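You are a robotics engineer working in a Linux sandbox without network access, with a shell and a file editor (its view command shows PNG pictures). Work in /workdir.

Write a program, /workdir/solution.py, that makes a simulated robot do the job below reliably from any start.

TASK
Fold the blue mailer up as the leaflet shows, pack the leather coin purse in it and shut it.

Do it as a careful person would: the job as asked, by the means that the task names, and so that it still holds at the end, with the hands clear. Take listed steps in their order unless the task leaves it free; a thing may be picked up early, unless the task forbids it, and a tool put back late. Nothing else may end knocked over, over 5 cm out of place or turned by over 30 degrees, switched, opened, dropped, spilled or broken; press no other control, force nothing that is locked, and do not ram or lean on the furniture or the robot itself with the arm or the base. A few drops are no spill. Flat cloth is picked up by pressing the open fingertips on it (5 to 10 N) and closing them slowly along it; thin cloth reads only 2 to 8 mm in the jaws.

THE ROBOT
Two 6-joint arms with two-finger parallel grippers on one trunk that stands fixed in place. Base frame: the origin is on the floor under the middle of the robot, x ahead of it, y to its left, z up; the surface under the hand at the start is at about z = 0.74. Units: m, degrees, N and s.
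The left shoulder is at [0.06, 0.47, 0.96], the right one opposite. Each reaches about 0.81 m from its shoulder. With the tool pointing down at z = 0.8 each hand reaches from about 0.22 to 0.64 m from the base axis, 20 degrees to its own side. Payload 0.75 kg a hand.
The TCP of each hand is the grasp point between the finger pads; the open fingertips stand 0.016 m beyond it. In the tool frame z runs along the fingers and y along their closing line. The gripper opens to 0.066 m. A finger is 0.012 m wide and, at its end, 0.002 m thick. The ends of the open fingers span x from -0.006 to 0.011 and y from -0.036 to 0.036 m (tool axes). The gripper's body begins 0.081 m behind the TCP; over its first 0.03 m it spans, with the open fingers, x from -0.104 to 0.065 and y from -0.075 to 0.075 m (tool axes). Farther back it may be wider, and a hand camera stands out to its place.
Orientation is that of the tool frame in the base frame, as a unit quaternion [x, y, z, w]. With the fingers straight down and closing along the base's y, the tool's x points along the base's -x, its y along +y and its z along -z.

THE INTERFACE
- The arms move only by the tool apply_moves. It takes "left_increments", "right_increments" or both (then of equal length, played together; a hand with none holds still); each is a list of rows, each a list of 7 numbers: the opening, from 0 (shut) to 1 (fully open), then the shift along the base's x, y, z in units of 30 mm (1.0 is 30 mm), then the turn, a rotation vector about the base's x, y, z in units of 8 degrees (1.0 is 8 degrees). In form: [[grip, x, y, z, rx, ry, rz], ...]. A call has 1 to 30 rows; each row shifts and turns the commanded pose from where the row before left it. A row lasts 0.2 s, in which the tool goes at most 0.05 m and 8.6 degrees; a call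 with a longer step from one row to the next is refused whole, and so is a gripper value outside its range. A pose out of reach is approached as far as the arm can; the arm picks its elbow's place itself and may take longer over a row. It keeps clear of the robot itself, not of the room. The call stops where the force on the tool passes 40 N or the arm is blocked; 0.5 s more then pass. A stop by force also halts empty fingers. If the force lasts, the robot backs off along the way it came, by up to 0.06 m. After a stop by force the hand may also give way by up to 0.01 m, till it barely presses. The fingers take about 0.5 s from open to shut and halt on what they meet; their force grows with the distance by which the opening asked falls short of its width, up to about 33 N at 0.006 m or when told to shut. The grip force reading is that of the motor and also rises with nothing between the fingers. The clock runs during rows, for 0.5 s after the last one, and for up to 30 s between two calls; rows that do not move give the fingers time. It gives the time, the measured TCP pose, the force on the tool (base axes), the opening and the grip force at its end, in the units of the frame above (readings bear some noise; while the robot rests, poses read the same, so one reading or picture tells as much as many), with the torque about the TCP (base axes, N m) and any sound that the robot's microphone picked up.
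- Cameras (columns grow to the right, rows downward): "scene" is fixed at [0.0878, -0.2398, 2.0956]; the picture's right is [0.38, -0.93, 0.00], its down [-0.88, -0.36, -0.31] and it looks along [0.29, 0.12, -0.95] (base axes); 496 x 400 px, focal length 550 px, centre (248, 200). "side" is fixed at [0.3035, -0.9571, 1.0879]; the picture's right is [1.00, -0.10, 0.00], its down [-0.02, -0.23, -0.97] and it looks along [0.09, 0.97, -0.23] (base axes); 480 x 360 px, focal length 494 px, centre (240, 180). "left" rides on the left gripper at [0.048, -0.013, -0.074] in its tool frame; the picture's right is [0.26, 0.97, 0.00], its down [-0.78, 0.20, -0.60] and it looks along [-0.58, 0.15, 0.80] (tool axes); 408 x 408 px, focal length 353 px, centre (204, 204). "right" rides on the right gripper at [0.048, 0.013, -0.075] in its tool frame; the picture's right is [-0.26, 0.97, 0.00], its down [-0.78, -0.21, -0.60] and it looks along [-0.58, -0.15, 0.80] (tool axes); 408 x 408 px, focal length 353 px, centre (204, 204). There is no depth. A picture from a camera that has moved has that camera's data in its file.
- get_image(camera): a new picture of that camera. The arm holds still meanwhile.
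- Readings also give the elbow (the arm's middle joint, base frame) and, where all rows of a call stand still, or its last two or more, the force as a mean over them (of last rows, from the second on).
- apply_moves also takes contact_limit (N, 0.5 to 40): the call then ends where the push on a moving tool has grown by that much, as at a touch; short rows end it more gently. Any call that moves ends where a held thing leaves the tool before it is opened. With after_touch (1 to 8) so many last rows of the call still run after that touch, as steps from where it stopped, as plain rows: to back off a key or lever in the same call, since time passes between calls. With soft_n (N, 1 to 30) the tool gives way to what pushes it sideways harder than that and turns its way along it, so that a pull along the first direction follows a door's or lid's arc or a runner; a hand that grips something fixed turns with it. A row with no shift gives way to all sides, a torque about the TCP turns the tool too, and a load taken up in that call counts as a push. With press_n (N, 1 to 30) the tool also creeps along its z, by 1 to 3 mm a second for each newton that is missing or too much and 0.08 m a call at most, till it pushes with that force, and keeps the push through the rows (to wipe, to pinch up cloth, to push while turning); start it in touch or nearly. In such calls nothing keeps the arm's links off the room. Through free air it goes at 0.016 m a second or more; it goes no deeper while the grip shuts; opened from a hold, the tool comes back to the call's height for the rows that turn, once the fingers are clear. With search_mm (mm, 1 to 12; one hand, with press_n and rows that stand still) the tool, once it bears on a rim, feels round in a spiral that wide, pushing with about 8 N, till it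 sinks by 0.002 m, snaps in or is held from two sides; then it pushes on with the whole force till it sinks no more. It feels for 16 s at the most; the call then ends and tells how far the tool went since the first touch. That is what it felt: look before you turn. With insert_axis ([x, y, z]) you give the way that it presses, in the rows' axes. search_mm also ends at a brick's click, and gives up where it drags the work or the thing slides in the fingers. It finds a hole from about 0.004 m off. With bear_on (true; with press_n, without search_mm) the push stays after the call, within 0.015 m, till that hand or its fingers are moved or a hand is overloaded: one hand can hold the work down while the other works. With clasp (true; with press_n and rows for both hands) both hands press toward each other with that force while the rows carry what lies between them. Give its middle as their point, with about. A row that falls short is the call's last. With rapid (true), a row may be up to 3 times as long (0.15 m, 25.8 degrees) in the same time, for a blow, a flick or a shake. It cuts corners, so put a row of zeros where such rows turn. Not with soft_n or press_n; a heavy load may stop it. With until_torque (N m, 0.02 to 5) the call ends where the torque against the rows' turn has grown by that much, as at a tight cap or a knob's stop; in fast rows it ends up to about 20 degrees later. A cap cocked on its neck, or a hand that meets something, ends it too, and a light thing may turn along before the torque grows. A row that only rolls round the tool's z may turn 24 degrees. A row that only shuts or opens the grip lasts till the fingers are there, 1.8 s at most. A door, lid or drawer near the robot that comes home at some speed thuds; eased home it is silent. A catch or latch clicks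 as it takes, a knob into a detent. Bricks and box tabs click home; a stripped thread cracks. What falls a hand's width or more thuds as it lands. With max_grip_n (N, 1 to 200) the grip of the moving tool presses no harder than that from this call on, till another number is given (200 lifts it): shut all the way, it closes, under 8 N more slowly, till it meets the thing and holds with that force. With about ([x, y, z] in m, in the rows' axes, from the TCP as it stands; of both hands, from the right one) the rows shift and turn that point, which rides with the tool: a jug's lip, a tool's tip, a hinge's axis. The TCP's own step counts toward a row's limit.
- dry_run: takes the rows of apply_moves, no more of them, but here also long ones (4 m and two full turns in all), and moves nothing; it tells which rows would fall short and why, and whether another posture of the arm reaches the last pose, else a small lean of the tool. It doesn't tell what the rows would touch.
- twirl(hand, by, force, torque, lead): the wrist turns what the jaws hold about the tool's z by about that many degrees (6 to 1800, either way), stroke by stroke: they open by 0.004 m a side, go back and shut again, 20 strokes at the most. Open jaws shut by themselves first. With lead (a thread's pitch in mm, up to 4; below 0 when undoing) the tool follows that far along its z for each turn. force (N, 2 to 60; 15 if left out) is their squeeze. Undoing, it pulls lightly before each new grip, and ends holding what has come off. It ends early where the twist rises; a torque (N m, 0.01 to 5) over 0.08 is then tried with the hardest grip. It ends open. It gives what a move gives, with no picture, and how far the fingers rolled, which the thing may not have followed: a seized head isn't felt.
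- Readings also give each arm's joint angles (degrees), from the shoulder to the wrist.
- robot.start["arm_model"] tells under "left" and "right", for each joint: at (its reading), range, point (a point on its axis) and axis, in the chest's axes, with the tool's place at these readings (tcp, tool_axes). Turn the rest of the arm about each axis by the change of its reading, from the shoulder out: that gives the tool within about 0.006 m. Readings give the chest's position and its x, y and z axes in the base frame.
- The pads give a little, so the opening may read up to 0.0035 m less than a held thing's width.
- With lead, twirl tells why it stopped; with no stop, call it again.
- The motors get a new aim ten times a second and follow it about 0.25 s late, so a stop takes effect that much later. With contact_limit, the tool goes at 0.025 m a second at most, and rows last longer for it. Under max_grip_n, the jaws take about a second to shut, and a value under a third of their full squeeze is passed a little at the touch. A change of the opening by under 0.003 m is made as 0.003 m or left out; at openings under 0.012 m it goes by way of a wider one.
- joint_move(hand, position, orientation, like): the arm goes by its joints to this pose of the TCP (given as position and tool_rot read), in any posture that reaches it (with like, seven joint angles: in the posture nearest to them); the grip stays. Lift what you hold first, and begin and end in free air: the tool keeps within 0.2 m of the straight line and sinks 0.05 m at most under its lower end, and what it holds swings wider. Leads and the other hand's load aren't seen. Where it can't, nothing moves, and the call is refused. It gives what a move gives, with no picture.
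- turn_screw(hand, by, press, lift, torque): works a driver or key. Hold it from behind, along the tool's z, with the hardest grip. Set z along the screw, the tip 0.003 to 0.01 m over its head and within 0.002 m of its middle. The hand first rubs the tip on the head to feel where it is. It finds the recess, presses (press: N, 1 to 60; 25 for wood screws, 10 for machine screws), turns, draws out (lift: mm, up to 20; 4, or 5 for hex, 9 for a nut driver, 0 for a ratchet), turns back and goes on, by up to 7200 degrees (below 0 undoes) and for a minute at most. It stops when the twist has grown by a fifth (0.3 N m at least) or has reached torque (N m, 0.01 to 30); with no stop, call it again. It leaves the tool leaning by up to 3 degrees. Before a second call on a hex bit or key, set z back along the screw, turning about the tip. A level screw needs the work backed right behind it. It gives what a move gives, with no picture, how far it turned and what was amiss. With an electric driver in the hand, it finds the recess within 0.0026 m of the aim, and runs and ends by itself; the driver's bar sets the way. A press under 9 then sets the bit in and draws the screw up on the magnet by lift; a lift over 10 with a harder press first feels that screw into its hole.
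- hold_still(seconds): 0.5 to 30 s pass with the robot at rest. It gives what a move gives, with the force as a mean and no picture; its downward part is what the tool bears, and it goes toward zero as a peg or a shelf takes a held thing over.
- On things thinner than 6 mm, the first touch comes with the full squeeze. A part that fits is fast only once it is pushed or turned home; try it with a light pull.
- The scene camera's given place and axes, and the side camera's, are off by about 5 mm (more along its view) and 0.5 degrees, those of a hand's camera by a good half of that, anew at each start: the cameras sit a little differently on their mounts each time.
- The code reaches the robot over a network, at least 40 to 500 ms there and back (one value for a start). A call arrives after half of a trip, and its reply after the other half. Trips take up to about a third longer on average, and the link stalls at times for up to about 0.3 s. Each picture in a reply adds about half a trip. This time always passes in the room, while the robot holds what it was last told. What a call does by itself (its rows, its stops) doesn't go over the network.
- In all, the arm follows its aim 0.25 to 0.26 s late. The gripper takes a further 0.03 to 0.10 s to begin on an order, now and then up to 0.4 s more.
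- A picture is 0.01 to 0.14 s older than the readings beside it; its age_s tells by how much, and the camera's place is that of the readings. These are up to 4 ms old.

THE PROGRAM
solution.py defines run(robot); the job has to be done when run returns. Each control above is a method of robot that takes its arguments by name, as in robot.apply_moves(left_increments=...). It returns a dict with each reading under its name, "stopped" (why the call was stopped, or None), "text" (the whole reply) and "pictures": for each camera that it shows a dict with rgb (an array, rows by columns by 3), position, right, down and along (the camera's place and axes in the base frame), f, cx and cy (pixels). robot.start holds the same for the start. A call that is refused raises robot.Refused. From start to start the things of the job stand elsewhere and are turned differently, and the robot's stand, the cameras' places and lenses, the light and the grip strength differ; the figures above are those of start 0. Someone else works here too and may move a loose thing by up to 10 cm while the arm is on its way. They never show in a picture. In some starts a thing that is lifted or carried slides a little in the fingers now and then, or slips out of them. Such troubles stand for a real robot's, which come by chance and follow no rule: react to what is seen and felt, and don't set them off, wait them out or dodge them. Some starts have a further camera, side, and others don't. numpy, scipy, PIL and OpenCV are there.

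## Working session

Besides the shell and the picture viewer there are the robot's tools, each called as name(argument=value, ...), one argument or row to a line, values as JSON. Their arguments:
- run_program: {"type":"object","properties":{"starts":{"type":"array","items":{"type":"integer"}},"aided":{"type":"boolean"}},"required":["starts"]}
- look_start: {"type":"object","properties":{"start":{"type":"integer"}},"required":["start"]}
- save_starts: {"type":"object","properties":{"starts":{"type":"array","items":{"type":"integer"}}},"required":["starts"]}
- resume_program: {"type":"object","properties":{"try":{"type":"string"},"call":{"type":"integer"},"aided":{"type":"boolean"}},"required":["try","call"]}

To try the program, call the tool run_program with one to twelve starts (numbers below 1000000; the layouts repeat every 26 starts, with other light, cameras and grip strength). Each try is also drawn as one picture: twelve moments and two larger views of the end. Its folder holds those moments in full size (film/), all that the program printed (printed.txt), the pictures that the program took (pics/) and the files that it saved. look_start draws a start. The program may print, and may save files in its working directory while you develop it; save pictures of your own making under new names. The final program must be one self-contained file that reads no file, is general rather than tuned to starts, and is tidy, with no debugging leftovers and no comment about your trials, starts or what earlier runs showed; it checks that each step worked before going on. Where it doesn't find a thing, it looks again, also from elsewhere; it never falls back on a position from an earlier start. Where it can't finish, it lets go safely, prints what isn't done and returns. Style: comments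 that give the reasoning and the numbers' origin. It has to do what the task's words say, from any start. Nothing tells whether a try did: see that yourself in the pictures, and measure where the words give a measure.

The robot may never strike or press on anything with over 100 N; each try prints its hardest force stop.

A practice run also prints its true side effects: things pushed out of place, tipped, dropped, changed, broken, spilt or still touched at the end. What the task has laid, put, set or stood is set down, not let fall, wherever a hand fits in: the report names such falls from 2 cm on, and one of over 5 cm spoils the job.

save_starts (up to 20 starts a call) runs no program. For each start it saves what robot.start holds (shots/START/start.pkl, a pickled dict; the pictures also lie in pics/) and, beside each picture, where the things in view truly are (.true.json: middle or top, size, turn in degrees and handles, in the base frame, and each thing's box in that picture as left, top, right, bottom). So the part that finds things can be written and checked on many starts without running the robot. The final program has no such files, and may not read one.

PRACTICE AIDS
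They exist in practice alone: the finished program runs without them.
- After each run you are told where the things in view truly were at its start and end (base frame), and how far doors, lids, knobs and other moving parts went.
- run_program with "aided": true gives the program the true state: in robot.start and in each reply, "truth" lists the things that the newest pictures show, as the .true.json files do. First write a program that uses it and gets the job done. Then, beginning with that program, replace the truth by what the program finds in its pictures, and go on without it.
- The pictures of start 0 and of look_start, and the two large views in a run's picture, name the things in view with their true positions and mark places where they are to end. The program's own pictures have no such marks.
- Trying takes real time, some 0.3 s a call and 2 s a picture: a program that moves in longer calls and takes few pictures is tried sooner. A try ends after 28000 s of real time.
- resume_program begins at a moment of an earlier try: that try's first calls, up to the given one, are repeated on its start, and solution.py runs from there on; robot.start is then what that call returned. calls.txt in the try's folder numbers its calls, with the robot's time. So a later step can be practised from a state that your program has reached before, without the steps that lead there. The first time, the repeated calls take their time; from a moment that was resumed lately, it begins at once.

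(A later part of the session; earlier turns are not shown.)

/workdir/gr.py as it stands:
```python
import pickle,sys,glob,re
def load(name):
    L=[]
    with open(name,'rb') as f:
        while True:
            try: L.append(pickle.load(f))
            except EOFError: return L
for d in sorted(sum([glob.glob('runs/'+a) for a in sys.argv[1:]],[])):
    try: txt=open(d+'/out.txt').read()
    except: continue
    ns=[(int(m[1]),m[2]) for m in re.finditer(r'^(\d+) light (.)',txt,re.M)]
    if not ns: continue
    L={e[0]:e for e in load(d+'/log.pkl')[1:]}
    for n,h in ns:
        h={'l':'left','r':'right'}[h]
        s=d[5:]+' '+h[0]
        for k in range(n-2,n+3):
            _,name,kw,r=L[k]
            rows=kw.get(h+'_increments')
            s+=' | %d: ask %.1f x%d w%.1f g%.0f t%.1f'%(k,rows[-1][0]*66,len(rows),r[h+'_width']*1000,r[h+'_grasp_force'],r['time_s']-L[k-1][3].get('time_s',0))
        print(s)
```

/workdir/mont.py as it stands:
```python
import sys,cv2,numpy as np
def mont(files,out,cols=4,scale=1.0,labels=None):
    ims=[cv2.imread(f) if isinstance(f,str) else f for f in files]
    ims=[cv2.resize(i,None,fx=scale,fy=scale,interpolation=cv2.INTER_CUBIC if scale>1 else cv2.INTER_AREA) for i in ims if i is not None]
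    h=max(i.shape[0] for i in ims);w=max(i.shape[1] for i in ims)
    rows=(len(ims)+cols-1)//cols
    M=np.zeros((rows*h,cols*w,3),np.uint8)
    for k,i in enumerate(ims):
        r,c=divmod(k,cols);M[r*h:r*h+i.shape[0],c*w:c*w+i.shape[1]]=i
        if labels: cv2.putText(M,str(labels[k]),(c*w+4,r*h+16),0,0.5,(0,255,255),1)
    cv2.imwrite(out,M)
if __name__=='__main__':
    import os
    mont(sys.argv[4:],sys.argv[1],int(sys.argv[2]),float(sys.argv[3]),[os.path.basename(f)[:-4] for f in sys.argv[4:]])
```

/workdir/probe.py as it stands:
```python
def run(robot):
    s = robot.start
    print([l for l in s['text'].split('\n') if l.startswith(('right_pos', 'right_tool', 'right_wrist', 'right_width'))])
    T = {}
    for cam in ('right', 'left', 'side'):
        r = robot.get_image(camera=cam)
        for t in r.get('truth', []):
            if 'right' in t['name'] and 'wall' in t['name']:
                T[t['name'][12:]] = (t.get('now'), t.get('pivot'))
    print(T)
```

```bash
cd /workdir; python3 gr.py '077*' '069*' | cut -c1-230; ls bak; grep -n -B3 -A12 "def draw_tab\|def lock\b" bak/src_062/e_steps.py | head -40; grep -n "max_grip\|grip=" bak/src_062/*.py | head
```

```text
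069_start15 l | 342: ask 21.0 x2 w20.1 g1 t1.2 | 343: ask 0.0 x4 w6.8 g33 t1.5 | 344: ask 6.3 x8 w6.8 g33 t2.4 | 345: ask 6.3 x5 w6.8 g33 t1.8 | 346: ask 22.0 x4 w22.0 g1 t1.7
069_start15 l | 371: ask 21.0 x2 w21.1 g1 t1.7 | 372: ask 0.0 x4 w6.8 g33 t1.6 | 373: ask 6.3 x8 w6.8 g33 t2.3 | 374: ask 6.3 x5 w6.8 g33 t1.8 | 375: ask 22.0 x4 w22.0 g0 t1.8
069_start15 l | 400: ask 21.0 x2 w20.8 g0 t1.1 | 401: ask 0.0 x4 w6.8 g33 t1.6 | 402: ask 6.3 x8 w6.8 g33 t2.3 | 403: ask 6.3 x5 w6.8 g33 t1.8 | 404: ask 22.0 x4 w22.0 g0 t1.5
069_start15 l | 442: ask 21.0 x2 w20.1 g0 t1.1 | 443: ask 0.0 x4 w7.1 g21 t1.6 | 444: ask 6.6 x8 w7.1 g20 t2.4 | 445: ask 6.6 x5 w7.1 g21 t1.7 | 446: ask 22.0 x4 w22.0 g0 t1.8
069_start15 r | 475: ask 21.0 x2 w19.5 g1 t1.1 | 476: ask 0.0 x4 w6.8 g28 t1.6 | 477: ask 6.3 x8 w6.8 g28 t2.3 | 478: ask 6.3 x5 w6.8 g28 t1.8 | 479: ask 22.0 x4 w22.0 g0 t1.7
069_start16 l | 319: ask 21.0 x1 w20.9 g2 t1.0 | 320: ask 0.0 x4 w6.7 g33 t1.5 | 321: ask 6.2 x8 w7.6 g6 t2.2 | 322: ask 6.2 x5 w7.8 g6 t1.6 | 323: ask 22.0 x4 w21.6 g0 t1.7
069_start16 r | 350: ask 21.0 x2 w20.0 g4 t1.0 | 351: ask 0.0 x4 w6.9 g19 t1.5 | 352: ask 6.4 x8 w6.9 g19 t2.6 | 353: ask 6.4 x5 w7.1 g19 t1.6 | 354: ask 22.0 x4 w22.1 g0 t1.7
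069_start19 l | 346: ask 21.0 x2 w21.3 g0 t1.9 | 347: ask 0.0 x4 w6.8 g27 t1.8 | 348: ask 6.3 x8 w7.7 g4 t2.5 | 349: ask 6.3 x5 w7.7 g7 t2.0 | 350: ask 22.0 x4 w21.8 g0 t1.9
069_start19 r | 376: ask 21.0 x2 w20.5 g3 t1.4 | 377: ask 0.0 x4 w6.8 g23 t1.7 | 378: ask 6.3 x8 w6.8 g22 t2.5 | 379: ask 6.3 x5 w7.0 g23 t2.0 | 380: ask 22.0 x4 w22.0 g0 t2.0
069_start2 l | 324: ask 21.0 x2 w19.5 g2 t1.2 | 325: ask 0.0 x4 w6.9 g24 t1.7 | 326: ask 6.4 x8 w6.9 g24 t2.4 | 327: ask 6.4 x5 w7.0 g25 t1.8 | 328: ask 22.0 x4 w22.0 g0 t1.8
069_start2 r | 353: ask 21.0 x2 w19.7 g1 t1.3 | 354: ask 0.0 x4 w6.9 g25 t1.7 | 355: ask 6.4 x8 w6.9 g24 t2.4 | 356: ask 6.4 x5 w7.0 g25 t1.8 | 357: ask 22.0 x4 w22.0 g0 t1.8
069_start22 l | 330: ask 21.0 x2 w19.6 g2 t1.0 | 331: ask 0.0 x4 w7.0 g20 t1.4 | 332: ask 6.5 x8 w7.0 g20 t2.2 | 333: ask 6.5 x5 w7.0 g21 t1.7 | 334: ask 22.0 x4 w22.2 g0 t1.6
069_start22 r | 360: ask 21.0 x2 w21.8 g0 t1.6 | 361: ask 0.0 x4 w6.7 g34 t1.4 | 362: ask 6.2 x8 w6.7 g33 t2.2 | 363: ask 6.2 x5 w7.8 g10 t2.2 | 364: ask 22.0 x4 w21.5 g0 t1.4
069_start23 l | 313: ask 21.0 x2 w21.1 g1 t1.0 | 314: ask 0.0 x4 w6.6 g28 t1.4 | 315: ask 6.1 x8 w7.4 g7 t3.0 | 316: ask 6.1 x5 w7.4 g10 t2.1 | 317: ask 22.0 x4 w21.5 g0 t1.6
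069_start23 r | 342: ask 21.0 x2 w22.2 g1 t1.5 | 343: ask 0.0 x4 w6.6 g28 t1.4 | 344: ask 6.1 x8 w7.4 g8 t3.1 | 345: ask 6.1 x5 w7.4 g10 t1.6 | 346: ask 22.0 x4 w22.2 g0 t1.6
069_start24 l | 324: ask 21.0 x2 w19.4 g2 t1.2 | 325: ask 0.0 x4 w7.0 g21 t1.7 | 326: ask 6.5 x8 w7.0 g20 t2.4 | 327: ask 6.5 x5 w7.0 g21 t1.8 | 328: ask 22.0 x4 w22.1 g0 t1.8
069_start24 r | 354: ask 21.0 x1 w20.3 g4 t1.0 | 355: ask 0.0 x4 w6.7 g26 t1.7 | 356: ask 6.2 x8 w6.7 g26 t2.4 | 357: ask 6.2 x5 w7.0 g27 t1.8 | 358: ask 22.0 x4 w21.9 g0 t1.7
069_start25 l | 332: ask 21.0 x2 w19.9 g3 t1.0 | 333: ask 0.0 x4 w7.2 g16 t1.4 | 334: ask 6.7 x8 w7.2 g16 t2.3 | 335: ask 6.7 x5 w7.4 g17 t1.6 | 336: ask 22.0 x4 w22.1 g0 t1.7
069_start25 r | 362: ask 21.0 x1 w19.9 g2 t0.8 | 363: ask 0.0 x4 w6.7 g29 t1.4 | 364: ask 6.2 x8 w7.2 g9 t2.2 | 365: ask 6.2 x5 w7.7 g10 t1.7 | 366: ask 22.0 x4 w22.6 g1 t1.6
069_start4 l | 318: ask 21.0 x2 w22.4 g1 t1.2 | 319: ask 0.0 x4 w6.7 g33 t1.5 | 320: ask 6.2 x8 w6.7 g33 t2.2 | 321: ask 6.2 x5 w7.6 g9 t2.1 | 322: ask 22.0 x4 w21.6 g0 t1.7
069_start4 r | 347: ask 21.0 x2 w21.1 g1 t1.6 | 348: ask 0.0 x4 w6.7 g33 t1.4 | 349: ask 6.2 x8 w7.6 g6 t2.2 | 350: ask 6.2 x5 w7.6 g9 t1.7 | 351: ask 22.0 x4 w22.4 g0 t1.6
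077_start2609 l | 326: ask 21.0 x2 w21.0 g1 t1.4 | 327: ask 0.0 x4 w6.6 g33 t1.7 | 328: ask 5.8 x8 w7.3 g8 t2.4 | 329: ask 5.8 x5 w7.7 g12 t1.9 | 330: ask 22.0 x4 w22.4 g0 t1.8
077_start2609 r | 355: ask 21.0 x2 w19.2 g4 t1.4 | 356: ask 0.0 x4 w7.0 g22 t2.2 | 357: ask 6.2 x8 w7.0 g21 t2.4 | 358: ask 6.2 x5 w7.0 g22 t1.8 | 359: ask 22.0 x4 w22.0 g0 t1.7
077_start2613 l | 330: ask 21.0 x2 w19.8 g2 t1.1 | 331: ask 0.0 x4 w6.8 g28 t2.0 | 332: ask 6.0 x8 w6.8 g28 t2.3 | 333: ask 6.0 x5 w6.8 g29 t1.6 | 334: ask 22.0 x4 w21.7 g0 t1.9
077_start2613 l | 386: ask 21.0 x2 w20.8 g0 t1.1 | 387: ask 0.0 x4 w6.8 g33 t1.4 | 388: ask 6.0 x8 w7.4 g6 t2.3 | 389: ask 6.0 x5 w7.7 g10 t1.7 | 390: ask 22.0 x4 w22.6 g0 t1.6
077_start2613 r | 416: ask 21.0 x2 w20.1 g3 t1.6 | 417: ask 0.0 x4 w6.8 g27 t1.5 | 418: ask 6.0 x8 w6.8 g27 t2.2 | 419: ask 6.0 x5 w6.8 g26 t1.7 | 420: ask 22.0 x4 w22.0 g0 t1.7
077_start2621 l | 317: ask 21.0 x2 w21.6 g0 t1.1 | 318: ask 0.0 x4 w7.0 g22 t1.6 | 319: ask 6.2 x8 w7.4 g6 t2.7 | 320: ask 6.2 x5 w7.7 g4 t1.8 | 321: ask 19.7 x3 w19.7 g0 t1.3
077_start2621 r | 364: ask 21.0 x2 w22.3 g1 t1.7 | 365: ask 0.0 x4 w7.0 g22 t1.5 | 366: ask 6.2 x8 w7.4 g6 t2.4 | 367: ask 6.2 x5 w7.7 g8 t1.7 | 368: ask 22.0 x4 w21.6 g0 t1.5
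d_steps_old.py
final_pre_tidy.py
solution_final_073.py
src_055
src_062
src_063
src_064
src_069
src_070
src_ctx7a
src_pre_tidy
381-            rig.move(step=5, **{hand: [straddle(*p) for p in part]})
382-            self.note("down", hand)
383-
384:    def lock(self, hand):
385-        """Pinch the rolled wall low down, let a light grip slide down to draw the tab into its slot,
386-        and press on the wall's top to send it home."""
387-        rig, clicks = self.rig, self.rig.clicks
388-        R = self.tilt(hand, 0, 0, -90)
389-        def stop(u, z, gap, down=0):
390-            return self.at(hand, u, -14, z), R, gap, -down * UP
391-        rig.move(step=5, **{hand: [stop(77, 15, 21)]})
392-        self.note("low", hand)
393-        rig.move(wait=3, **{hand: [stop(83, 15, 0)]})
394-        self.note("pinched", hand)
395-        rig.move(wait=2, grip=7, **{hand: [stop(83, 15, 0)]})
396-        rig.move(step=3, wait=2, **{hand: [stop(83, 6, 0, 14)]})
bak/src_062/a_arm.py:220:    def move(self, step=20.0, wait=0, grip=None, **stops):
bak/src_062/a_arm.py:229:                args["max_grip_n"] = grip
bak/src_062/e_steps.py:395:        rig.move(wait=2, grip=7, **{hand: [stop(83, 15, 0)]})
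bak/src_062/e_steps.py:398:        rig.move(wait=2, grip=200, **{hand: [stop(83, 8, 0), stop(83, 8, 22)]})
```

```bash
cd /workdir; cp probe.py solution.py; grep -h " slid [lr] at \[ *-\?[78]" runs/069*/out.txt runs/077*/out.txt | cut -c1-130; cat sab.py; grep -n "^def track" -A62 src/c_vision.py
```

```text
345 slid l at [-82.6 -13.4  15.7] err [0.4 0.6 9.7] F [ 3.  0. 32.] w6.8 g33  | 409 -7 -86.8 
374 slid l at [-81.8 -13.7  15.6] err [1.2 0.3 9.6] F [-8. -7. 30.] w6.8 g33 LO=90 | 394 -15 -85.3 
403 slid l at [-82.1 -14.4  15.5] err [ 0.9 -0.4  9.5] F [-10.  -7.  31.] w6.8 g33 RW=0 | 389 -20 -83.8 1
445 slid l at [-80.6 -14.3  15. ] err [ 2.4 -0.3  9. ] F [-0. -3. 29.] w7.1 g21 LI=101 LT=79 | 399 -4 -88.6 
478 slid r at [ 83.1 -13.   19.3] err [ 0.1  1.  13.3] F [ 7. -9. 29.] w6.8 g28 RI=101 RT=79 | 399 -2 -88.0 
77 slid l at [-73.8  94.5   1.6] err [-3.1 -0.9  0.6] F [-20. -15.  22.] w0.0 g26  | 312 54 -88.5 
322 slid l at [-81.3 -16.9   1.5] err [ 1.7 -2.9 -4.5] F [ 3. -0. 14.] w7.8 g6 front=88 LI=94 LT=86 | 408 -5 -89.9 
353 slid r at [ 80.8 -12.6  16.7] err [-2.2  1.4 10.7] F [ 0. -1. 27.] w7.1 g19 RI=95 RT=85 | 411 -3 -88.6 
349 slid l at [-81.2 -16.    2.1] err [ 1.8 -2.  -3.9] F [ 7.  4. 15.] w7.7 g7 front=88 LI=93 LT=88 | 398 -7 -91.2 
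379 slid r at [ 79.5 -15.8  16.7] err [-3.5 -1.8 10.7] F [-3. -1. 29.] w7.0 g23 RI=101 RT=80 | 393 -5 -89.0 
327 slid l at [-80.2 -13.1  17. ] err [ 2.8  0.9 11. ] F [ 3.  2. 29.] w7.0 g25 front=87 LI=95 LT=86 | 401 -6 -89.5 
356 slid r at [ 80.7 -13.6  16.7] err [-2.3  0.4 10.7] F [ 5. -7. 28.] w7.0 g25 RI=96 RT=84 | 401 -8 -87.5 
333 slid l at [-80.  -14.4  14.6] err [ 3.  -0.4  8.6] F [ 2.  0. 25.] w7.0 g21 LI=95 LO=90 LT=86 | 409 -11 -89.5 
363 slid r at [ 80.2 -19.9   2.1] err [-2.8 -5.9 -3.9] F [-7.  1. 17.] w7.8 g10 RI=95 RT=86 | 407 -1 -89.1 
63 slid l at [-81.9  44.6   1.4] err [2.2 3.5 0.4] F [-9. -5. 14.] w0.0 g21  | 344 42 -78.6 
316 slid l at [-82.6 -16.    1.3] err [ 0.4 -2.  -4.7] F [-1. -1. 12.] w7.4 g10 front=88 LI=94 LT=87 | 410 -6 -89.0 
345 slid r at [ 82.3 -13.6   4. ] err [-0.8  0.4 -2. ] F [-8.  7. 14.] w7.4 g10 RI=95 RT=85 | 408 -7 -86.0 
83 slid r at [  8.5 207.3   1.1] err [2.  3.5 0.1] F [24. -7. 16.] w0.0 g26  | 321 41 -91.7 
327 slid l at [-81.3 -13.8  17. ] err [ 1.7  0.2 11. ] F [-0. -2. 30.] w7.0 g21 front=87 LI=95 LT=85 | 396 -7 -88.4 
357 slid r at [ 80.4 -16.2  16.7] err [-2.7 -2.2 10.7] F [ 6. -6. 32.] w7.0 g27 RI=106 RT=75 | 392 -0 -87.6 
335 slid l at [-80.2 -13.6  13.9] err [2.8 0.4 7.9] F [ 3.  0. 24.] w7.4 g17 LI=93 LT=88 | 404 -10 -88.9 
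365 slid r at [ 78.4 -17.2   3.4] err [-4.6 -3.1 -2.6] F [-11.   4.  15.] w7.7 g10 RI=95 RT=85 | 401 -3 -87.4 
321 slid l at [-81.8 -14.9   2.2] err [ 1.2 -0.9 -3.8] F [11.  7. 14.] w7.6 g9 front=88 LI=95 LT=86 | 407 2 -92.3 
350 slid r at [ 81.6 -12.9   3.9] err [-1.4  1.1 -2.1] F [-11.   7.  13.] w7.6 g9 RI=96 RT=84 | 409 -0 -86.9 
329 slid l at [-80.3 -14.5   9. ] err [ 2.7 -0.5  3. ] F [ 3.  0. 18.] w7.7 g12 front=88 LI=94 LT=87 | 417 -4 -87.8 
358 slid r at [ 81.  -10.6  19.1] err [-2.   3.4 13.1] F [ 2. -3. 31.] w7.0 g22 RI=95 RT=85 | 419 1 -86.1 
333 slid l at [-79.5 -14.9  18.2] err [ 3.5 -0.9 12.2] F [-2. -5. 29.] w6.8 g29  | 398 -7 -88.1 2
389 slid l at [-79.5 -14.9   7.6] err [ 3.5 -0.9  1.6] F [ 3. -1. 18.] w7.7 g10 front=88 LI=94 LT=86 | 390 -14 -84.6 
419 slid r at [ 80.  -15.6  17.6] err [-3.  -1.6 11.6] F [ 5. -7. 34.] w6.8 g26 RI=106 RT=74 | 393 -2 -85.2 
367 slid r at [ 81.2 -18.6   2.1] err [-1.8 -4.6 -3.9] F [-3. -0. 15.] w7.7 g8 RI=93 RT=88 | 407 -10 -89.1 

_carry = Job.carry
DROPS = [60, 105, 15]
def carry(s, stops, step=20):
    if DROPS and len(stops) == 2 and stops[1][0][2] > TABLE + 70:
        u = DROPS.pop(0); p = s.at("right", u, -15, 73)
        s.rig.move(right=[stops[0], (p, stops[1][1])]); s.rig.move(wait=3, right=[(p, stops[1][1], 60)]); s.note("dropped", "right")
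        s.rig.move(right=[(p, stops[1][1], 41)], wait=3); raise Failed("the purse slipped")
    return _carry(s, stops, step)
X.carry = carry
_packed = Job.packed
def packed(s):
    r = _packed(s); t = s.sp.truth['purse']; s.sp.say('packed', r, s.in_box(np.array(t['centre']) * 1000), t['centre'][2], t.get('yaw'), t.get('tilt')); return r
X.packed = packed
318:def track(mailer, views, loose):
319-    """The mailer as the views show it, and how many edge points bear that out.
320-    loose: the creases that may be far from what is expected."""
321-    loose = sorted(({"back", "lid"} | set(loose)) - mailer.firm)     # these two stand tall and are easily brushed
322-    expected, mailer, patches = mailer, mailer.copy(), Patches(mailer, views)
323-    patches.search(mailer, loose)
324-    # It may also have been moved as a whole, by 10 cm or so. That is believed only if it explains the
325-    # pictures clearly better.
326-    for moved in (expected.copy(), mailer.copy()):
327-        here, yaws = np.array([moved.x, moved.y]), moved.yaw + np.arange(-48, 49, 3)
328-        moved.x, moved.y, moved.yaw, _ = locate(views[0], views[0].card, mailer_shape(moved), here, 140, yaws, 3)
329-        if np.hypot(moved.x - expected.x, moved.y - expected.y) + abs(moved.yaw - expected.yaw) > 6:
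330-            patches.search(moved, loose)
331-            if patches.cost(moved) < 0.85 * patches.cost(mailer):
332-                mailer = moved
333-    doubts = {hinge: 8.0 if hinge in loose else 2.0 for hinge in mailer.fold if hinge not in mailer.firm}
334-    _, counts = fit(mailer, views, doubts, (0.8, 0.2), (8, 5, 3, 2))
335-    return mailer, counts.sum()
336-
337-
338-def leaflet_foot(view):
339-    """Points along the near edge of the white leaflet, if one stands on the table."""
340-    xs, ys = np.arange(380, 900, 5.0), np.arange(-450, 451, 5.0)
341-    # In blue, the paper is 1.6 to 2.1 times as bright as the wood, and the robot's grey 1.25 times at most.
342-    wood = np.median(view.rgb[view.card < 0][:, 2])
343-    white = (np.abs(view.tint - 0.03) < 0.1) & (view.rgb[..., 2] > 1.33 * wood)
344-    white = (view.ground(white.astype(np.float32), xs, ys) > 0.5).astype(np.uint8)
345-    _, labels, stats, _ = cv2.connectedComponentsWithStats(cv2.morphologyEx(white, cv2.MORPH_CLOSE, np.ones((3, 3))))
346-    white = np.isin(labels, np.flatnonzero(stats[1:, cv2.CC_STAT_AREA] > 300) + 1)      # 75 square cm or more
347-    return np.array([(xs[column.argmax()], y, TABLE) for column, y in zip(white.T, ys) if column.any()]).reshape(-1, 3)
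348-
349-
350-# ---------------------------------------------------------------- gauging the arms
351-def register(mailer, view):
352-    """Correct a view by the flat blank in it. Returns the information on its place, or None where under
353-    60 edge points (270 mm of outline) fit. The search goes 60 mm, as 6 degrees of error make some 40."""
354-    here = np.array([mailer.x, mailer.y])
355-    x, y, yaw, _ = locate(view, view.card, mailer_shape(mailer), here, 60, mailer.yaw + np.arange(-10, 11, 2), 3)
356-    view.place = nudge(np.r_[here - (x, y), 0, 0, 0, mailer.yaw - yaw], np.array([x, y, TABLE])) @ view.place
357-    information, count = fit(mailer, [view], {}, (12, 3), (14, 10, 7, 5, 3, 2), (1e-3,) * 3)
358-    return information[3:, 3:] if count[0] >= 60 else None
359-
360-
361-def camera_shift(arm, shots):
362-    """How far a hand's camera sits from its given place, going by the dark, open fingertips in its
363-    pictures. shots: (joint readings, view); in their mean the background is even."""
364-    tools = [rigid(R, p - R @ TIP) for p, R in (arm.forward(q) for q, _ in shots)]
365-    view = copy(shots[0][1])
366-    view.place = np.mean([np.linalg.inv(tool) @ v.given for tool, (_, v) in zip(tools, shots)], axis=0)
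367-    shade = np.mean([np.exp(v.shade) for _, v in shots], axis=0)
368-    points = np.vstack([np.linspace(a, b, 12)[2:-2] for a, b in zip(FINGERTIP, FINGERTIP[1:])])
369-    along = np.repeat(np.diff(FINGERTIP, axis=0), 8, axis=0)
370-    outward = np.cross(along, points - view.place[:3, 3] * (1, 0, 1))
371-    outward /= np.linalg.norm(outward, axis=1, keepdims=True)
372-    points, outward = (np.vstack([a, a * (1, -1, 1)]) for a in (points, outward))
373-    best = np.zeros(3)
374-    for step, width in ((1.5, 1.2), (0.5, 0.5), (0.15, 0.25)):      # coarse to fine, for the most contrast
375-        shifts = best + step * block(*[np.arange(-7, 8)] * 3)
376-        outside, inside = (view.sample(shade, view.project(points + side * outward - shifts[:, None]))
377-                           for side in (width, -width))
378-        best = shifts[(outside - inside).sum(1).argmax()]
379-    return best
380-
```

resume_program(
  try="073_start2621",
  call=384,
  aided=true,
)

```text
start 2621: the program ran to its end; ended at 865 s after 3 calls; force stops 1, the hardest at 40 N; side effects: pk mailer right inner is still touched; pk mailer left dust is still touched; picture: runs/078_start2621/film.png
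truly, at the start (base frame, m): blue mailer middle [0.407, 0.065, 0.741], turned -110.0 degrees; leather coin purse middle [0.43, -0.26, 0.752], turned -58.0 degrees; blue mailer inside top [0.411, 0.064, 0.742], turned -110.0 degrees; blue mailer right inner wall middle [0.351, -0.089, 0.741], turned to 0.0 degrees (shut 90.0, open 0.0); blue mailer right wall top middle [0.36, -0.064, 0.741], turned to -0.0 degrees (shut 90.0, open 0.0); blue mailer right outer wall middle [0.369, -0.039, 0.741], turned to -0.0 degrees (shut 90.0, open 0.0); blue mailer front wall middle [0.337, 0.091, 0.741], turned to 0.0 degrees (shut 90.0, open 0.0); blue mailer right front ear middle [0.302, -0.01, 0.741], turned to -0.0 degrees (shut 90.0, open 0.0); blue mailer right back ear middle [0.44, -0.06, 0.741], turned to 0.0 degrees (shut 90.0, open 0.0); blue mailer left front ear middle [0.374, 0.19, 0.741], turned to -0.0 degrees (shut 90.0, open 0.0); blue mailer right lid wing middle [0.516, -0.074, 0.741], turned to 0.0 degrees (shut 90.0, open 0.0); blue mailer left outer wall middle [0.444, 0.17, 0.741], turned to -0.0 degrees (shut 90.0, open 0.0); blue mailer left wall top middle [0.453, 0.195, 0.741], turned to -0.0 degrees (shut 90.0, open 0.0); blue mailer back wall middle [0.477, 0.04, 0.741], turned to -0.0 degrees (shut 90.0, open 0.0); blue mailer left inner wall middle [0.462, 0.219, 0.741], turned to 0.0 degrees (shut 90.0, open 0.0); blue mailer left back ear middle [0.512, 0.14, 0.741], turned to 0.0 degrees (shut 90.0, open 0.0)
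truly, at the end (base frame, m): blue mailer middle [0.407, -0.031, 0.784], turned -76.0 degrees; leather coin purse middle [0.504, -0.339, 0.752], turned -88.0 degrees; blue mailer inside top [0.41, -0.029, 0.786], turned -76.0 degrees; blue mailer right wall top middle [0.413, -0.094, 0.864], turned to 70.7 degrees (shut 90.0, open 0.0); blue mailer right inner wall middle [0.412, -0.079, 0.845], turned to 58.9 degrees (shut 90.0, open 0.0); blue mailer left wall top middle [0.376, 0.06, 0.793], turned to 94.7 degrees (shut 90.0, open 0.0); blue mailer right front ear middle [0.391, -0.107, 0.834], turned to 89.0 degrees (shut 90.0, open 0.0); blue mailer right outer wall middle [0.42, -0.103, 0.842], turned to 83.6 degrees (shut 90.0, open 0.0); blue mailer left lid wing middle [0.412, 0.103, 0.844], turned to 1.2 degrees (shut 90.0, open 0.0); blue mailer left outer wall middle [0.382, 0.055, 0.771], turned to 89.4 degrees (shut 90.0, open 0.0); blue mailer left inner wall middle [0.383, 0.05, 0.773], turned to 84.4 degrees (shut 90.0, open 0.0); blue mailer right lid wing middle [0.453, -0.064, 0.92], turned to 0.2 degrees (shut 90.0, open 0.0); blue mailer front wall middle [0.352, -0.038, 0.797], turned to 89.6 degrees (shut 90.0, open 0.0); blue mailer lid middle [0.433, 0.019, 0.881], turned to -1.9 degrees (shut 90.0, open 0.0); blue mailer back wall middle [0.449, -0.007, 0.814], turned to 88.6 degrees (shut 90.0, open 0.0); blue mailer tuck flap middle [0.418, 0.044, 0.945], turned to -0.0 degrees (shut 90.0, open 0.0)
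truly, parts that move: blue mailer right inner wall turns from 90 (shut) to 0 (open) degrees: 0 at the start, 0 to 61.4 on the way, 58.9 at the end; blue mailer right wall top turns from 90 (shut) to 0 (open) degrees: -0 at the start, -0 to 101.4 on the way, 70.7 at the end; blue mailer right outer wall turns from 90 (shut) to 0 (open) degrees: -0 at the start, -0 to 90.7 on the way, 83.6 at the end; blue mailer front wall turns from 90 (shut) to 0 (open) degrees: 0 at the start, 0 to 89.6 on the way, 89.6 at the end; blue mailer right front ear turns from 90 (shut) to 0 (open) degrees: -0 at the start, -0 to 89 on the way, 89 at the end; blue mailer right back ear turns from 90 (shut) to 0 (open) degrees: 0 at the start, 0 to 0 on the way, 0 at the end; blue mailer left front ear turns from 90 (shut) to 0 (open) degrees: -0 at the start, -0 to 89.4 on the way, 89.4 at the end; blue mailer right lid wing turns from 90 (shut) to 0 (open) degrees: 0 at the start, 0 to 0.2 on the way, 0.2 at the end
['right_position: [0.3877, -0.0751, 0.877]', 'right_tool_rot: [0.999, -0.028, -0.006, -0.046]', 'right_wrist_force: [-0.1, 0.7, -7.0]', 'right_width: 0.0353']
{'right wall top': (70.7, [0.414, -0.097, 0.864]), 'right inner wall': (58.9, [0.412, -0.092, 0.864]), 'right outer wall': (83.6, [0.425, -0.109, 0.819])}
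```

```bash
cd /workdir; P=runs/078_start2621/pics; python3 mont.py v/a.png 3 1.3 $(ls $P/*.png | tail -3); grep -n "^class Patches" -A62 src/c_vision.py
```

```text
264:class Patches:
265-    """Scores guesses of the mailer by areas: card should show where it is, wood where it is not, and
266-    each face should be evenly lit. Unlike edges, this also tells far guesses apart."""
267-
268-    def __init__(self, mailer, views):
269-        self.views, self.known = [], {}
270-        for view in views:
271-            # Samples 4 mm apart, far enough round the mailer to cover it even if it was moved by 10 cm.
272-            middle = mailer.at(0, 40, 30)
273-            scale = view.f / np.linalg.norm(middle - view.place[:3, 3])
274-            steps = np.arange(-260, 260, 4.0) * scale
275-            pixels = (view.project(middle) + block(steps, steps, [0])[:, :2])[None]
276-            card, shade = (view.sample(channel, pixels)[0] for channel in (view.card, view.shade))
277-            sure = np.abs(card) > 0.9
278-            self.views.append((view.place[:3, 3], view.rays(pixels[0, sure]), card[sure] > 0, shade[sure]))
279-
280-    def cost(self, mailer):
281-        """1 for each sample of the wrong colour, and up to 0.6 for each that is a fifth off its face's shade."""
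282-        frames, total = mailer.frames(), 0
283-        for k, (eye, rays, card, shade) in enumerate(self.views):
284-            nearest, owner = np.full(len(rays), np.inf), np.zeros(len(rays), int)
285-            for number, (R, t) in enumerate(frames.values()):
286-                key = (k, number, R.round(4).tobytes(), t.round(2).tobytes())
287-                if key not in self.known:
288-                    depth = depth_on(number, R, t, eye, rays)
289-                    hits = np.flatnonzero(np.isfinite(depth))
290-                    self.known[key] = hits, depth[hits]
291-                hits, depth = self.known[key]
292-                front = depth < nearest[hits]
293-                nearest[hits[front]], owner[hits[front]] = depth[front], number
294-            covered = np.isfinite(nearest)
295-            owner, shade = owner[covered & card], shade[covered & card]
296-            mean = np.bincount(owner, shade) / np.maximum(np.bincount(owner), 1)
297-            total += (covered != card).sum() + 0.6 * np.minimum(((shade - mean[owner]) / 0.2) ** 2, 1).sum()
298-        return total
299-
300-    def search(self, mailer, hinges):
301-        """Try each of these creases all through its range, alone and against one that carries it. A small
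302-        cost per degree keeps a crease that no view shows at its expected angle."""
303-        expected = dict(mailer.fold)
304-
305-        def cost(folds):
306-            mailer.fold = folds
307-            return self.cost(mailer) + 0.5 * sum(abs(folds[h] - expected[h]) for h in hinges)
308-
309-        moves = [{h: 1} for h in hinges] + [{a: 1, b: -1} for a in hinges for b in hinges if a in ancestors(b)[1:]]
310-        best = dict(expected)
311-        for steps in (np.arange(-120, 121, 6), np.arange(-100, 101, 4), np.arange(-6, 7, 2)):
312-            for move in moves:
313-                guesses = [{**best, **{h: best[h] + sense * step for h, sense in move.items()}} for step in steps]
314-                best = min([best] + [g for g in guesses if all(possible(h, g[h]) for h in move)], key=cost)
315-        mailer.fold = best
316-
317-
318-def track(mailer, views, loose):
319-    """The mailer as the views show it, and how many edge points bear that out.
320-    loose: the creases that may be far from what is expected."""
321-    loose = sorted(({"back", "lid"} | set(loose)) - mailer.firm)     # these two stand tall and are easily brushed
322-    expected, mailer, patches = mailer, mailer.copy(), Patches(mailer, views)
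323-    patches.search(mailer, loose)
324-    # It may also have been moved as a whole, by 10 cm or so. That is believed only if it explains the
325-    # pictures clearly better.
326-    for moved in (expected.copy(), mailer.copy()):
```

View /workdir/v/a.png

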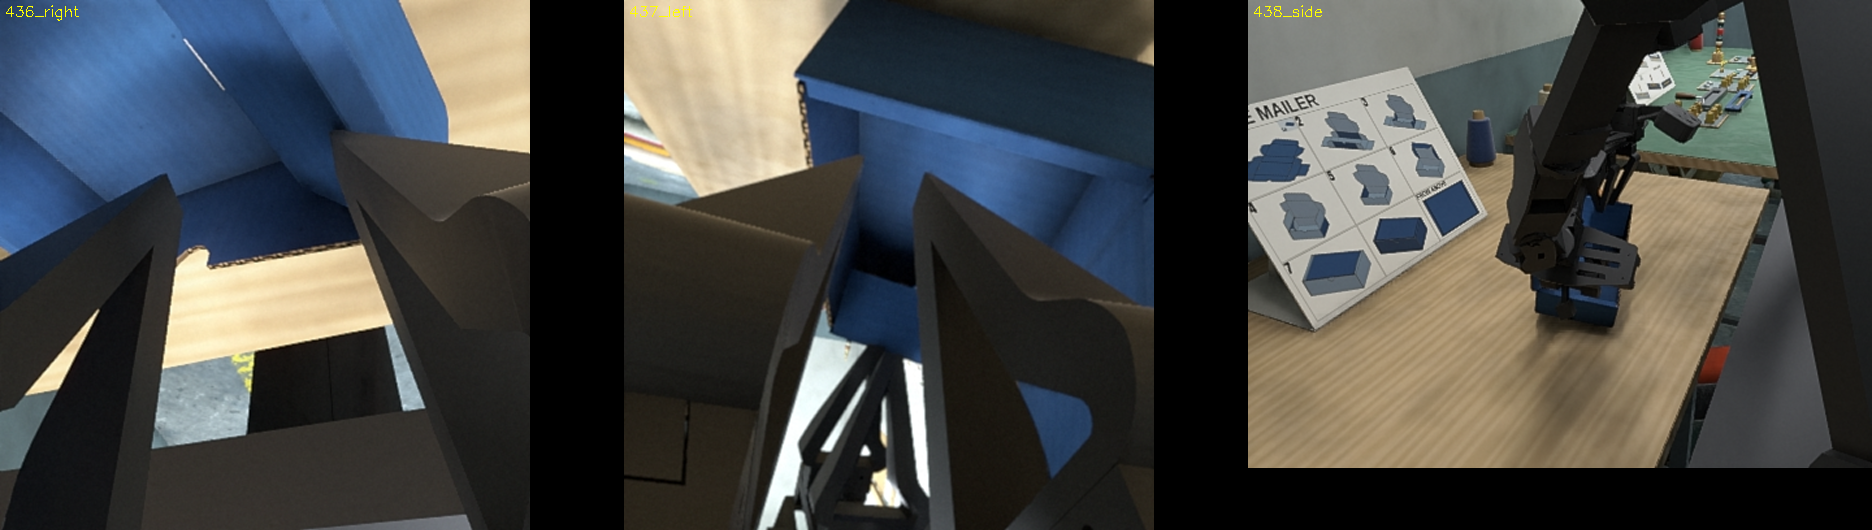

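```bash
cd /workdir; sed -n 1,262p src/c_vision.py; cat ev.py
```

```text
# ---------------------------------------------------------------- seeing
NAMES = list(PANELS)
# Where a crease can come to rest, by the last word of its name. The table stops most of them at 0, and
# none keeps much over a right angle.
RANGE = {"front": (-3, 92), "back": (-3, 92), "lid": (-60, 93), "tuck": (-30, 92), "wing": (-30, 102), "ear": (-6, 98),
         "outer": (-3, 91), "top": (-6, 96), "inner": (-6, 98)}
# The outline of an open fingertip as the hand's own camera sees it, tool frame.
FINGERTIP = np.array([(-10.8, 35.4, -13.1), (-0.5, 32.5, 15.3), (9.4, 32.8, 16.0), (13.0, 45.6, -6.2)])
PURSE = block((-50, 50), (-23, 23), (4, 22))     # it measures 104 x 50 x 24; this leaves out its rounded edges


def rigid(R, t):
    return np.vstack([np.column_stack([R, t]), (0, 0, 0, 1)])


def nudge(change, about):
    """The rigid motion for a shift and a turn (three numbers each) about a point."""
    R = turn(np.radians(change[3:]))
    return rigid(R, change[:3] + about - R @ about)


class View:
    """A picture and where it was taken from.

    card is 1 on the blue card and -1 on the wood; orange is 1 on the purse and -0.5 on card or wood."""

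    def __init__(self, picture, correction):
        R = Rotation.from_matrix(np.column_stack([picture[k] for k in ("right", "down", "along")])).as_matrix()
        self.given = rigid(R, np.array(picture["position"]) * 1000)
        self.place = correction @ self.given
        self.f, self.centre = picture["f"], np.array([picture["cx"], picture["cy"]]) - 0.5
        self.rgb = cv2.GaussianBlur(np.asarray(picture["rgb"], np.float32), (0, 0), 0.6)
        red, green, blue = cv2.split(self.rgb)
        self.blue, self.shade = blue - red, np.log(green + blue + 20)
        tint = self.blue / (blue + red + 20)
        # With the colour cast taken out, the tint is -0.17 on the wood, -0.31 on the purse and 0.34 on the
        # card. The robot is grey: where a pixel is neither card nor wood, nothing is concluded from it.
        wood = (tint < -0.05) & (red > 70)
        self.tint = tint - (np.clip(np.median(tint[wood]) + 0.17, -0.07, 0.07) if wood.mean() > 0.05 else 0)
        self.card = (self.tint > 0.24).astype(np.float32) - (self.tint < -0.085)
        hue = (red - green) / np.maximum(red - blue, 1)      # 0.55 on the purse; yellow is 0.1, red 0.8
        orange = (self.tint < -0.245) & (np.abs(hue - 0.53) < 0.18) & (red > 50)
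        self.orange = np.where(orange, 1, -0.5 * np.abs(self.card)).astype(np.float32)
        self.card[orange] = 0

    def project(self, points):
        local = (points - self.place[:3, 3]) @ self.place[:3, :3]
        return self.centre + self.f * local[..., :2] / np.maximum(local[..., 2:], 1)

    def rays(self, pixels):
        flat = (pixels - self.centre) / self.f
        return flat @ self.place[:3, :2].T + self.place[:3, 2]

    def sample(self, channel, pixels):
        return cv2.remap(channel, pixels.astype(np.float32), None, cv2.INTER_LINEAR)

    def ground(self, channel, xs, ys):
        """A channel as it appears on the table's plane: rows run along x, columns along y."""
        points = block(ys, xs, [TABLE])[:, [1, 0, 2]].reshape(len(xs), len(ys), 3)
        return self.sample(channel, self.project(points))


def paint(image, polygons, value):
    for polygon in polygons:
        cv2.fillPoly(image, [np.round(np.clip(polygon, -2000, 2000) * 16).astype(np.int32)], value, shift=4)
    return image


def locate(view, evidence, shape, near, reach, attitudes, cell):
    """Slide and turn a shape over the table, within reach of near, till it covers the most evidence.

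    shape(attitude) gives its polygons about its own origin. Returns x, y, attitude and the share that agrees."""
    eye = view.place[:3, 3]

    def cast(polygon):
        points = polygon + (*near, TABLE)
        return (eye + (points - eye) * ((eye[2] - TABLE) / np.maximum(eye[2] - points[:, 2:], 30)))[:, :2] - near

    shadows = {attitude: [cast(polygon) / cell for polygon in shape(attitude)] for attitude in attitudes}
    corners = np.vstack([polygon for shadow in shadows.values() for polygon in shadow])
    low, high = np.floor(corners.min(0)).astype(int) - 1, np.ceil(corners.max(0)).astype(int) + 2
    steps = int(reach / cell)
    seen = view.ground(evidence, *(near[k] + cell * np.arange(low[k] - steps, high[k] + steps) for k in (0, 1)))
    best = (-np.inf,)
    for attitude, shadow in shadows.items():
        template = paint(np.zeros(high - low, np.float32), [(polygon - low)[:, ::-1] for polygon in shadow], 1)
        _, score, _, (column, row) = cv2.minMaxLoc(cv2.matchTemplate(seen, template, cv2.TM_CCORR))
        x, y = near[0] + (row - steps) * cell, near[1] + (column - steps) * cell
        best = max(best, (score, x, y, attitude, score / template.sum()))
    return best[1:]


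def mailer_shape(mailer):
    """A shape for locate: the mailer as it is folded now, with its yaw as the attitude."""
    def shape(yaw):
        m = Mailer(0, 0, yaw)
        m.fold = mailer.fold
        return [polygon - TABLE * UP for polygon in m.polygons()]
    return shape


def purse_shape(attitude):
    """attitude: the purse's yaw, and its tilt where one end rests on a wall."""
    yaw, tilt = attitude
    corners = PURSE @ turn((0, np.radians(tilt), 0)).T @ turn(UP * np.radians(yaw)).T + 52 * abs(sind(tilt)) * UP
    faces = (0, 2, 6, 4), (1, 3, 7, 5), (0, 1, 3, 2), (4, 5, 7, 6), (0, 1, 5, 4), (2, 3, 7, 6)
    return [corners[list(face)] for face in faces]


def make_edges():
    """Points 4.5 mm apart on all outlines: panel number, flat position and the direction out of the panel."""
    rows = []
    for number, panel in enumerate(NAMES):
        corners = np.array(PANELS[panel][3], np.float32)
        sense = np.sign(cv2.contourArea(corners, True))
        for a, b in zip(corners, np.roll(corners, -1, 0)):
            n, (du, dv) = int(np.linalg.norm(b - a) / 4.5), unit(b - a)
            if n > 1:
                rows += [(number, *(a + (b - a) * (k + 0.5) / n), 0, sense * dv, -sense * du, 0) for k in range(n)]
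    rows = np.array(rows)
    return rows[:, 0].astype(int), rows[:, 1:4], rows[:, 4:]


def make_chart():
    """Which panel lies where on the blank, two cells to a mm."""
    chart = np.full((704, 780), -1, np.int16)
    for number, panel in enumerate(NAMES):
        paint(chart, [2 * (np.array(PANELS[panel][3]) - CHART_CORNER)], number)
    return chart


EDGE_PANEL, EDGE_POINT, EDGE_OUT = make_edges()
CHART_CORNER = np.array([-195, -105])
CHART = make_chart()


def ancestors(panel):
    """The creases that carry a panel, from its own inward."""
    return [panel] + ancestors(PANELS[panel][0]) if panel != "base" else []


def depth_on(number, R, t, eye, rays):
    """How far along each ray the near face of a panel is met; infinite for a miss."""
    origin, rays = (eye - t) @ R, rays @ R
    depth = (np.sign(origin[2]) - origin[2]) / (rays[:, 2] + 1e-9)
    cells = np.clip(2 * (origin[:2] + depth[:, None] * rays[:, :2] - CHART_CORNER) + 0.5, 0, (779, 703)).astype(int)
    return np.where((CHART[cells[:, 1], cells[:, 0]] == number) & (depth > 0), depth, np.inf)


class Outline:
    """The mailer's edges as one view should show them. A rim has the table beyond it; a seam has card
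    on both sides, which differs in shade since it is turned by over 30 degrees or lies well behind."""

    def __init__(self, mailer, view):
        Rs, ts = (np.array(part) for part in zip(*mailer.frames().values()))
        eye = view.place[:3, 3]
        face = np.sign(((eye - ts) * Rs[:, :, 2]).sum(1))

        def first_hit(pixels):
            rays = view.rays(pixels)
            depth = np.array([depth_on(number, R, t, eye, rays) for number, (R, t) in enumerate(zip(Rs, ts))])
            return depth.argmin(0), depth.min(0)

        R = Rs[EDGE_PANEL]
        points = np.einsum("nij,nj->ni", R, EDGE_POINT + face[EDGE_PANEL, None] * UP) + ts[EDGE_PANEL]
        outward = np.einsum("nij,nj->ni", R, EDGE_OUT)
        pixels = view.project(points)
        normals = (view.project(points + np.cross(outward, R[:, :, 2])) - pixels)[:, ::-1] * (1, -1)
        normals *= np.sign(((view.project(points + outward) - pixels) * normals).sum(1, keepdims=True))
        normals /= np.linalg.norm(normals, axis=1, keepdims=True) + 1e-9
        depth = (points - eye) @ view.place[:3, 2]
        seen = (first_hit(pixels)[1] > depth - 3) & (np.abs(pixels - view.centre) < view.centre - 4).all(1)
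        points, pixels, normals, depth, self.panel = (a[seen] for a in (points, pixels, normals, depth, EDGE_PANEL))
        (inner, inner_depth), (outer, outer_depth), (_, far_depth) = (
            first_hit(pixels + k * normals) for k in (-2.5, 2.5, 5))
        self.rim = np.isfinite(inner_depth) & np.isinf(outer_depth) & np.isinf(far_depth)
        angled = (Rs[inner, :, 2] * Rs[outer, :, 2]).sum(1) * face[inner] * face[outer] < cosd(30)
        self.seam = np.isfinite(inner_depth + outer_depth) & (angled | (outer_depth > depth + 15))
        self.view, self.points, self.pixels, self.normals, self.depth = view, points, pixels, normals, depth

    def measure(self, reach):
        """How many pixels outward of each point the picture shows an edge; NaN for none within reach.
        An edge counts only with the right colours 3 pixels to either side, which rules out the robot's."""
        view, steps = self.view, np.arange(-reach - 3, reach + 3.1, 0.5)
        lines = self.pixels[:, None] + steps[:, None] * self.normals[:, None]
        card, blue, shade = (view.sample(channel, lines) for channel in (view.card, view.blue, view.shade))
        # Both slopes are scaled so that a plain edge has 1 or more and the pictures' grain well under a half.
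        fall = np.maximum(blue[:, :-2] - blue[:, 2:], 0) / 25
        step = np.abs(shade[:, :-2] - shade[:, 2:]) / 0.06
        slope = np.where(self.rim[:, None], fall, step)
        beyond = np.where(self.rim[:, None], card[:, 12:] < -0.5, self.seam[:, None] & (card[:, 12:] > 0.5))
        expected = (card[:, :-12] > 0.5) & beyond
        nearness = 1 - 0.4 * np.abs(steps[6:-6]) / reach
        score = (np.minimum(slope[:, 5:-5], 3) * nearness + 0.01 * slope[:, 5:-5]) * expected
        around = score.argmax(1)[:, None] + np.arange(1, 10)
        weights = np.take_along_axis(slope, around, 1) ** 2 + 1e-9
        offset = (weights * steps[around + 1]).sum(1) / weights.sum(1)
        return np.where(score.max(1) > 0.45, offset, np.nan)

    def sensitivity(self):
        """Pixels outward per mm that a point moves in the room."""
        view = self.view
        across = self.normals @ view.place[:3, :2].T * view.f
        along = ((self.pixels - view.centre) * self.normals).sum(1)[:, None] * view.place[:3, 2]
        return (across - along) / self.depth[:, None]


def fit(mailer, views, doubts, view_doubt, reaches, pose_doubt=(10, 10, 4)):
    """Move the mailer, its creases and, a little, each view till the edges agree (Gauss-Newton).

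    The doubts are standard deviations beforehand: of each crease's angle, of a view (a shift and a turn
    about the mailer), and of the mailer's x, y and yaw. reaches: how many pixels off an edge is sought
    in each round. Returns the information matrix and each view's count of edges that fit."""
    hinges, n = list(doubts), 3 + len(doubts)
    prior = np.r_[pose_doubt, list(doubts.values()), np.tile(np.repeat(view_doubt, 3), len(views))] ** -2.0
    swings = np.array([[hinge in ancestors(panel) for hinge in hinges] for panel in NAMES])
    total = np.zeros(len(prior))
    for reach in reaches:
        frames, middle = mailer.frames(), mailer.at(0, 0, 0)
        rows, offsets, spreads, owner = [], [], [], []
        for k, view in enumerate(views):
            outline = Outline(mailer, view)
            if not len(outline.points):
                continue
            offset, g = outline.measure(reach), outline.sensitivity()
            moment = np.radians(np.cross(outline.points - middle, g))
            J = np.zeros((len(g), len(prior)))
            J[:, :2], J[:, 2] = g[:, :2], moment[:, 2]
            for column, hinge in enumerate(hinges):
                (R, t), (_, crease, away, _) = frames[hinge], PANELS[hinge]
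                lever, axis = outline.points - (t + R @ (*crease, 0)), R @ (away[1], -away[0], 0)
                J[:, 3 + column] = swings[outline.panel, column] * np.radians(np.cross(lever, g) @ axis)
            J[:, n + 6 * k:n + 6 * k + 6] = -np.hstack([g, moment])
            found = np.isfinite(offset)
            rows.append(J[found])
            offsets.append(offset[found])
            # Neighbouring points share their errors, so each counts for less than its own noise says.
            spreads.append(np.where(outline.rim, 1.2, 3.0)[found])
            owner.append(np.full(found.sum(), k))
        if not rows:
            return np.diag(prior), np.zeros(len(views), int)
        J, offset, spread, owner = np.vstack(rows), *map(np.concatenate, (offsets, spreads, owner))
        change, scale = np.zeros(len(prior)), max(0.7, reach / 4)
        for width in (3, 1.5, 1, 1):      # Cauchy weights that narrow step by step shut false edges out
            weight = 1 / (1 + ((offset - J @ change) / (width * scale)) ** 2) / spread ** 2
            information = J.T @ (J * weight[:, None]) + np.diag(prior)
            change = np.linalg.solve(information, J.T @ (weight * offset) - prior * total)
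        total += change
        mailer.x, mailer.y, mailer.yaw = np.array([mailer.x, mailer.y, mailer.yaw]) + change[:3]
        for hinge, by in zip(hinges, change[3:]):
            mailer.fold[hinge] += by
        for k, view in enumerate(views):
            view.place = nudge(change[n + 6 * k:n + 6 * k + 6], middle) @ view.place
    return information, np.bincount(owner[np.abs(offset - J @ change) < 1], minlength=len(views))


def possible(hinge, angle):
    low, high = RANGE[hinge.split()[-1]]
    return low <= angle <= high

"""tracker evaluation: python3 ev.py [-q] RUN[:a-b] ..."""
exec(open('vz.py').read())
import pickle,sys,time,os
def loads(fn):
    L=[]
    with open(fn,'rb') as f:
        while True:
            try: L.append(pickle.load(f))
            except EOFError: return L
def cases(run):
    fn=f'/tmp/cases_{run}.pkl'
    if not os.path.exists(fn):
        log={r[0]:r[3] for r in loads(f'runs/{run}/log.pkl')[1:]};K=loads(f'runs/{run}/looks.pkl')
        for k in K: k['pics']=[log[n]['pictures'][cam] for cam,n,_ in k['views']];k['n']=k['views'][-1][1]
        pickle.dump(K,open(fn,'wb'))
    return pickle.load(open(fn,'rb'))
def mk(d):
    m=Mailer(0,0,0);m.__dict__.update(d);m.fold=dict(m.fold);return m
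def views(k):
    V=[]
    for (cam,n,place),p in zip(k['views'],k['pics']): v=View(p,np.eye(4));v.place=place.copy();V.append(v)
    return V
ab=lambda n:''.join(w[0] for w in n.split()).upper() if ' ' in n else n
def one(a):
    run,a0,a1=a;out=[];E=[]
    for k in cases(run):
        if not a0<=k['n']<=a1 or not k['truth']: continue
        t=mk(k['truth']);b=mk(k['before']);m,e=track(b,views(k),k['loose'])[:2]
        d={n:m.fold[n]-t.fold[n] for n in m.fold}
        for h in HANDS:
            d[h+' top']=d[h+' inner']=0
            d[h+' edge']=np.linalg.norm(m.at(SIDE[h]*185.5,0,0,h+' inner')-t.at(SIDE[h]*185.5,0,0,h+' inner'))
        E.append([np.hypot(m.x-t.x,m.y-t.y),abs(m.yaw-t.yaw)])
        bad=' '.join(f'{ab(n)}{x:+.0f}'+(f'({t.fold[n]:.0f})' if n in t.fold else '') for n,x in d.items() if abs(x)>LIM)
        if bad or E[-1][0]>3: out.append(f"{k['n']}:{bad}"+(f' xy{E[-1][0]:.0f}' if E[-1][0]>3 else ''))
    return f'{run} n={len(E)} xy,yaw {np.mean(E,0).round(2)} max {np.max(E,0).round(1)} | '+' | '.join(out)
LIM=float(os.environ.get('LIM',6))
if __name__=='__main__':
    from multiprocessing import Pool
    A=[]
    for r in sys.argv[1:]:
        r,*x=r.split(':');A.append((r,*(map(int,x[0].split('-')) if x else (0,9999))))
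    for s in Pool(2).imap(one,A): print(s,flush=True)
```

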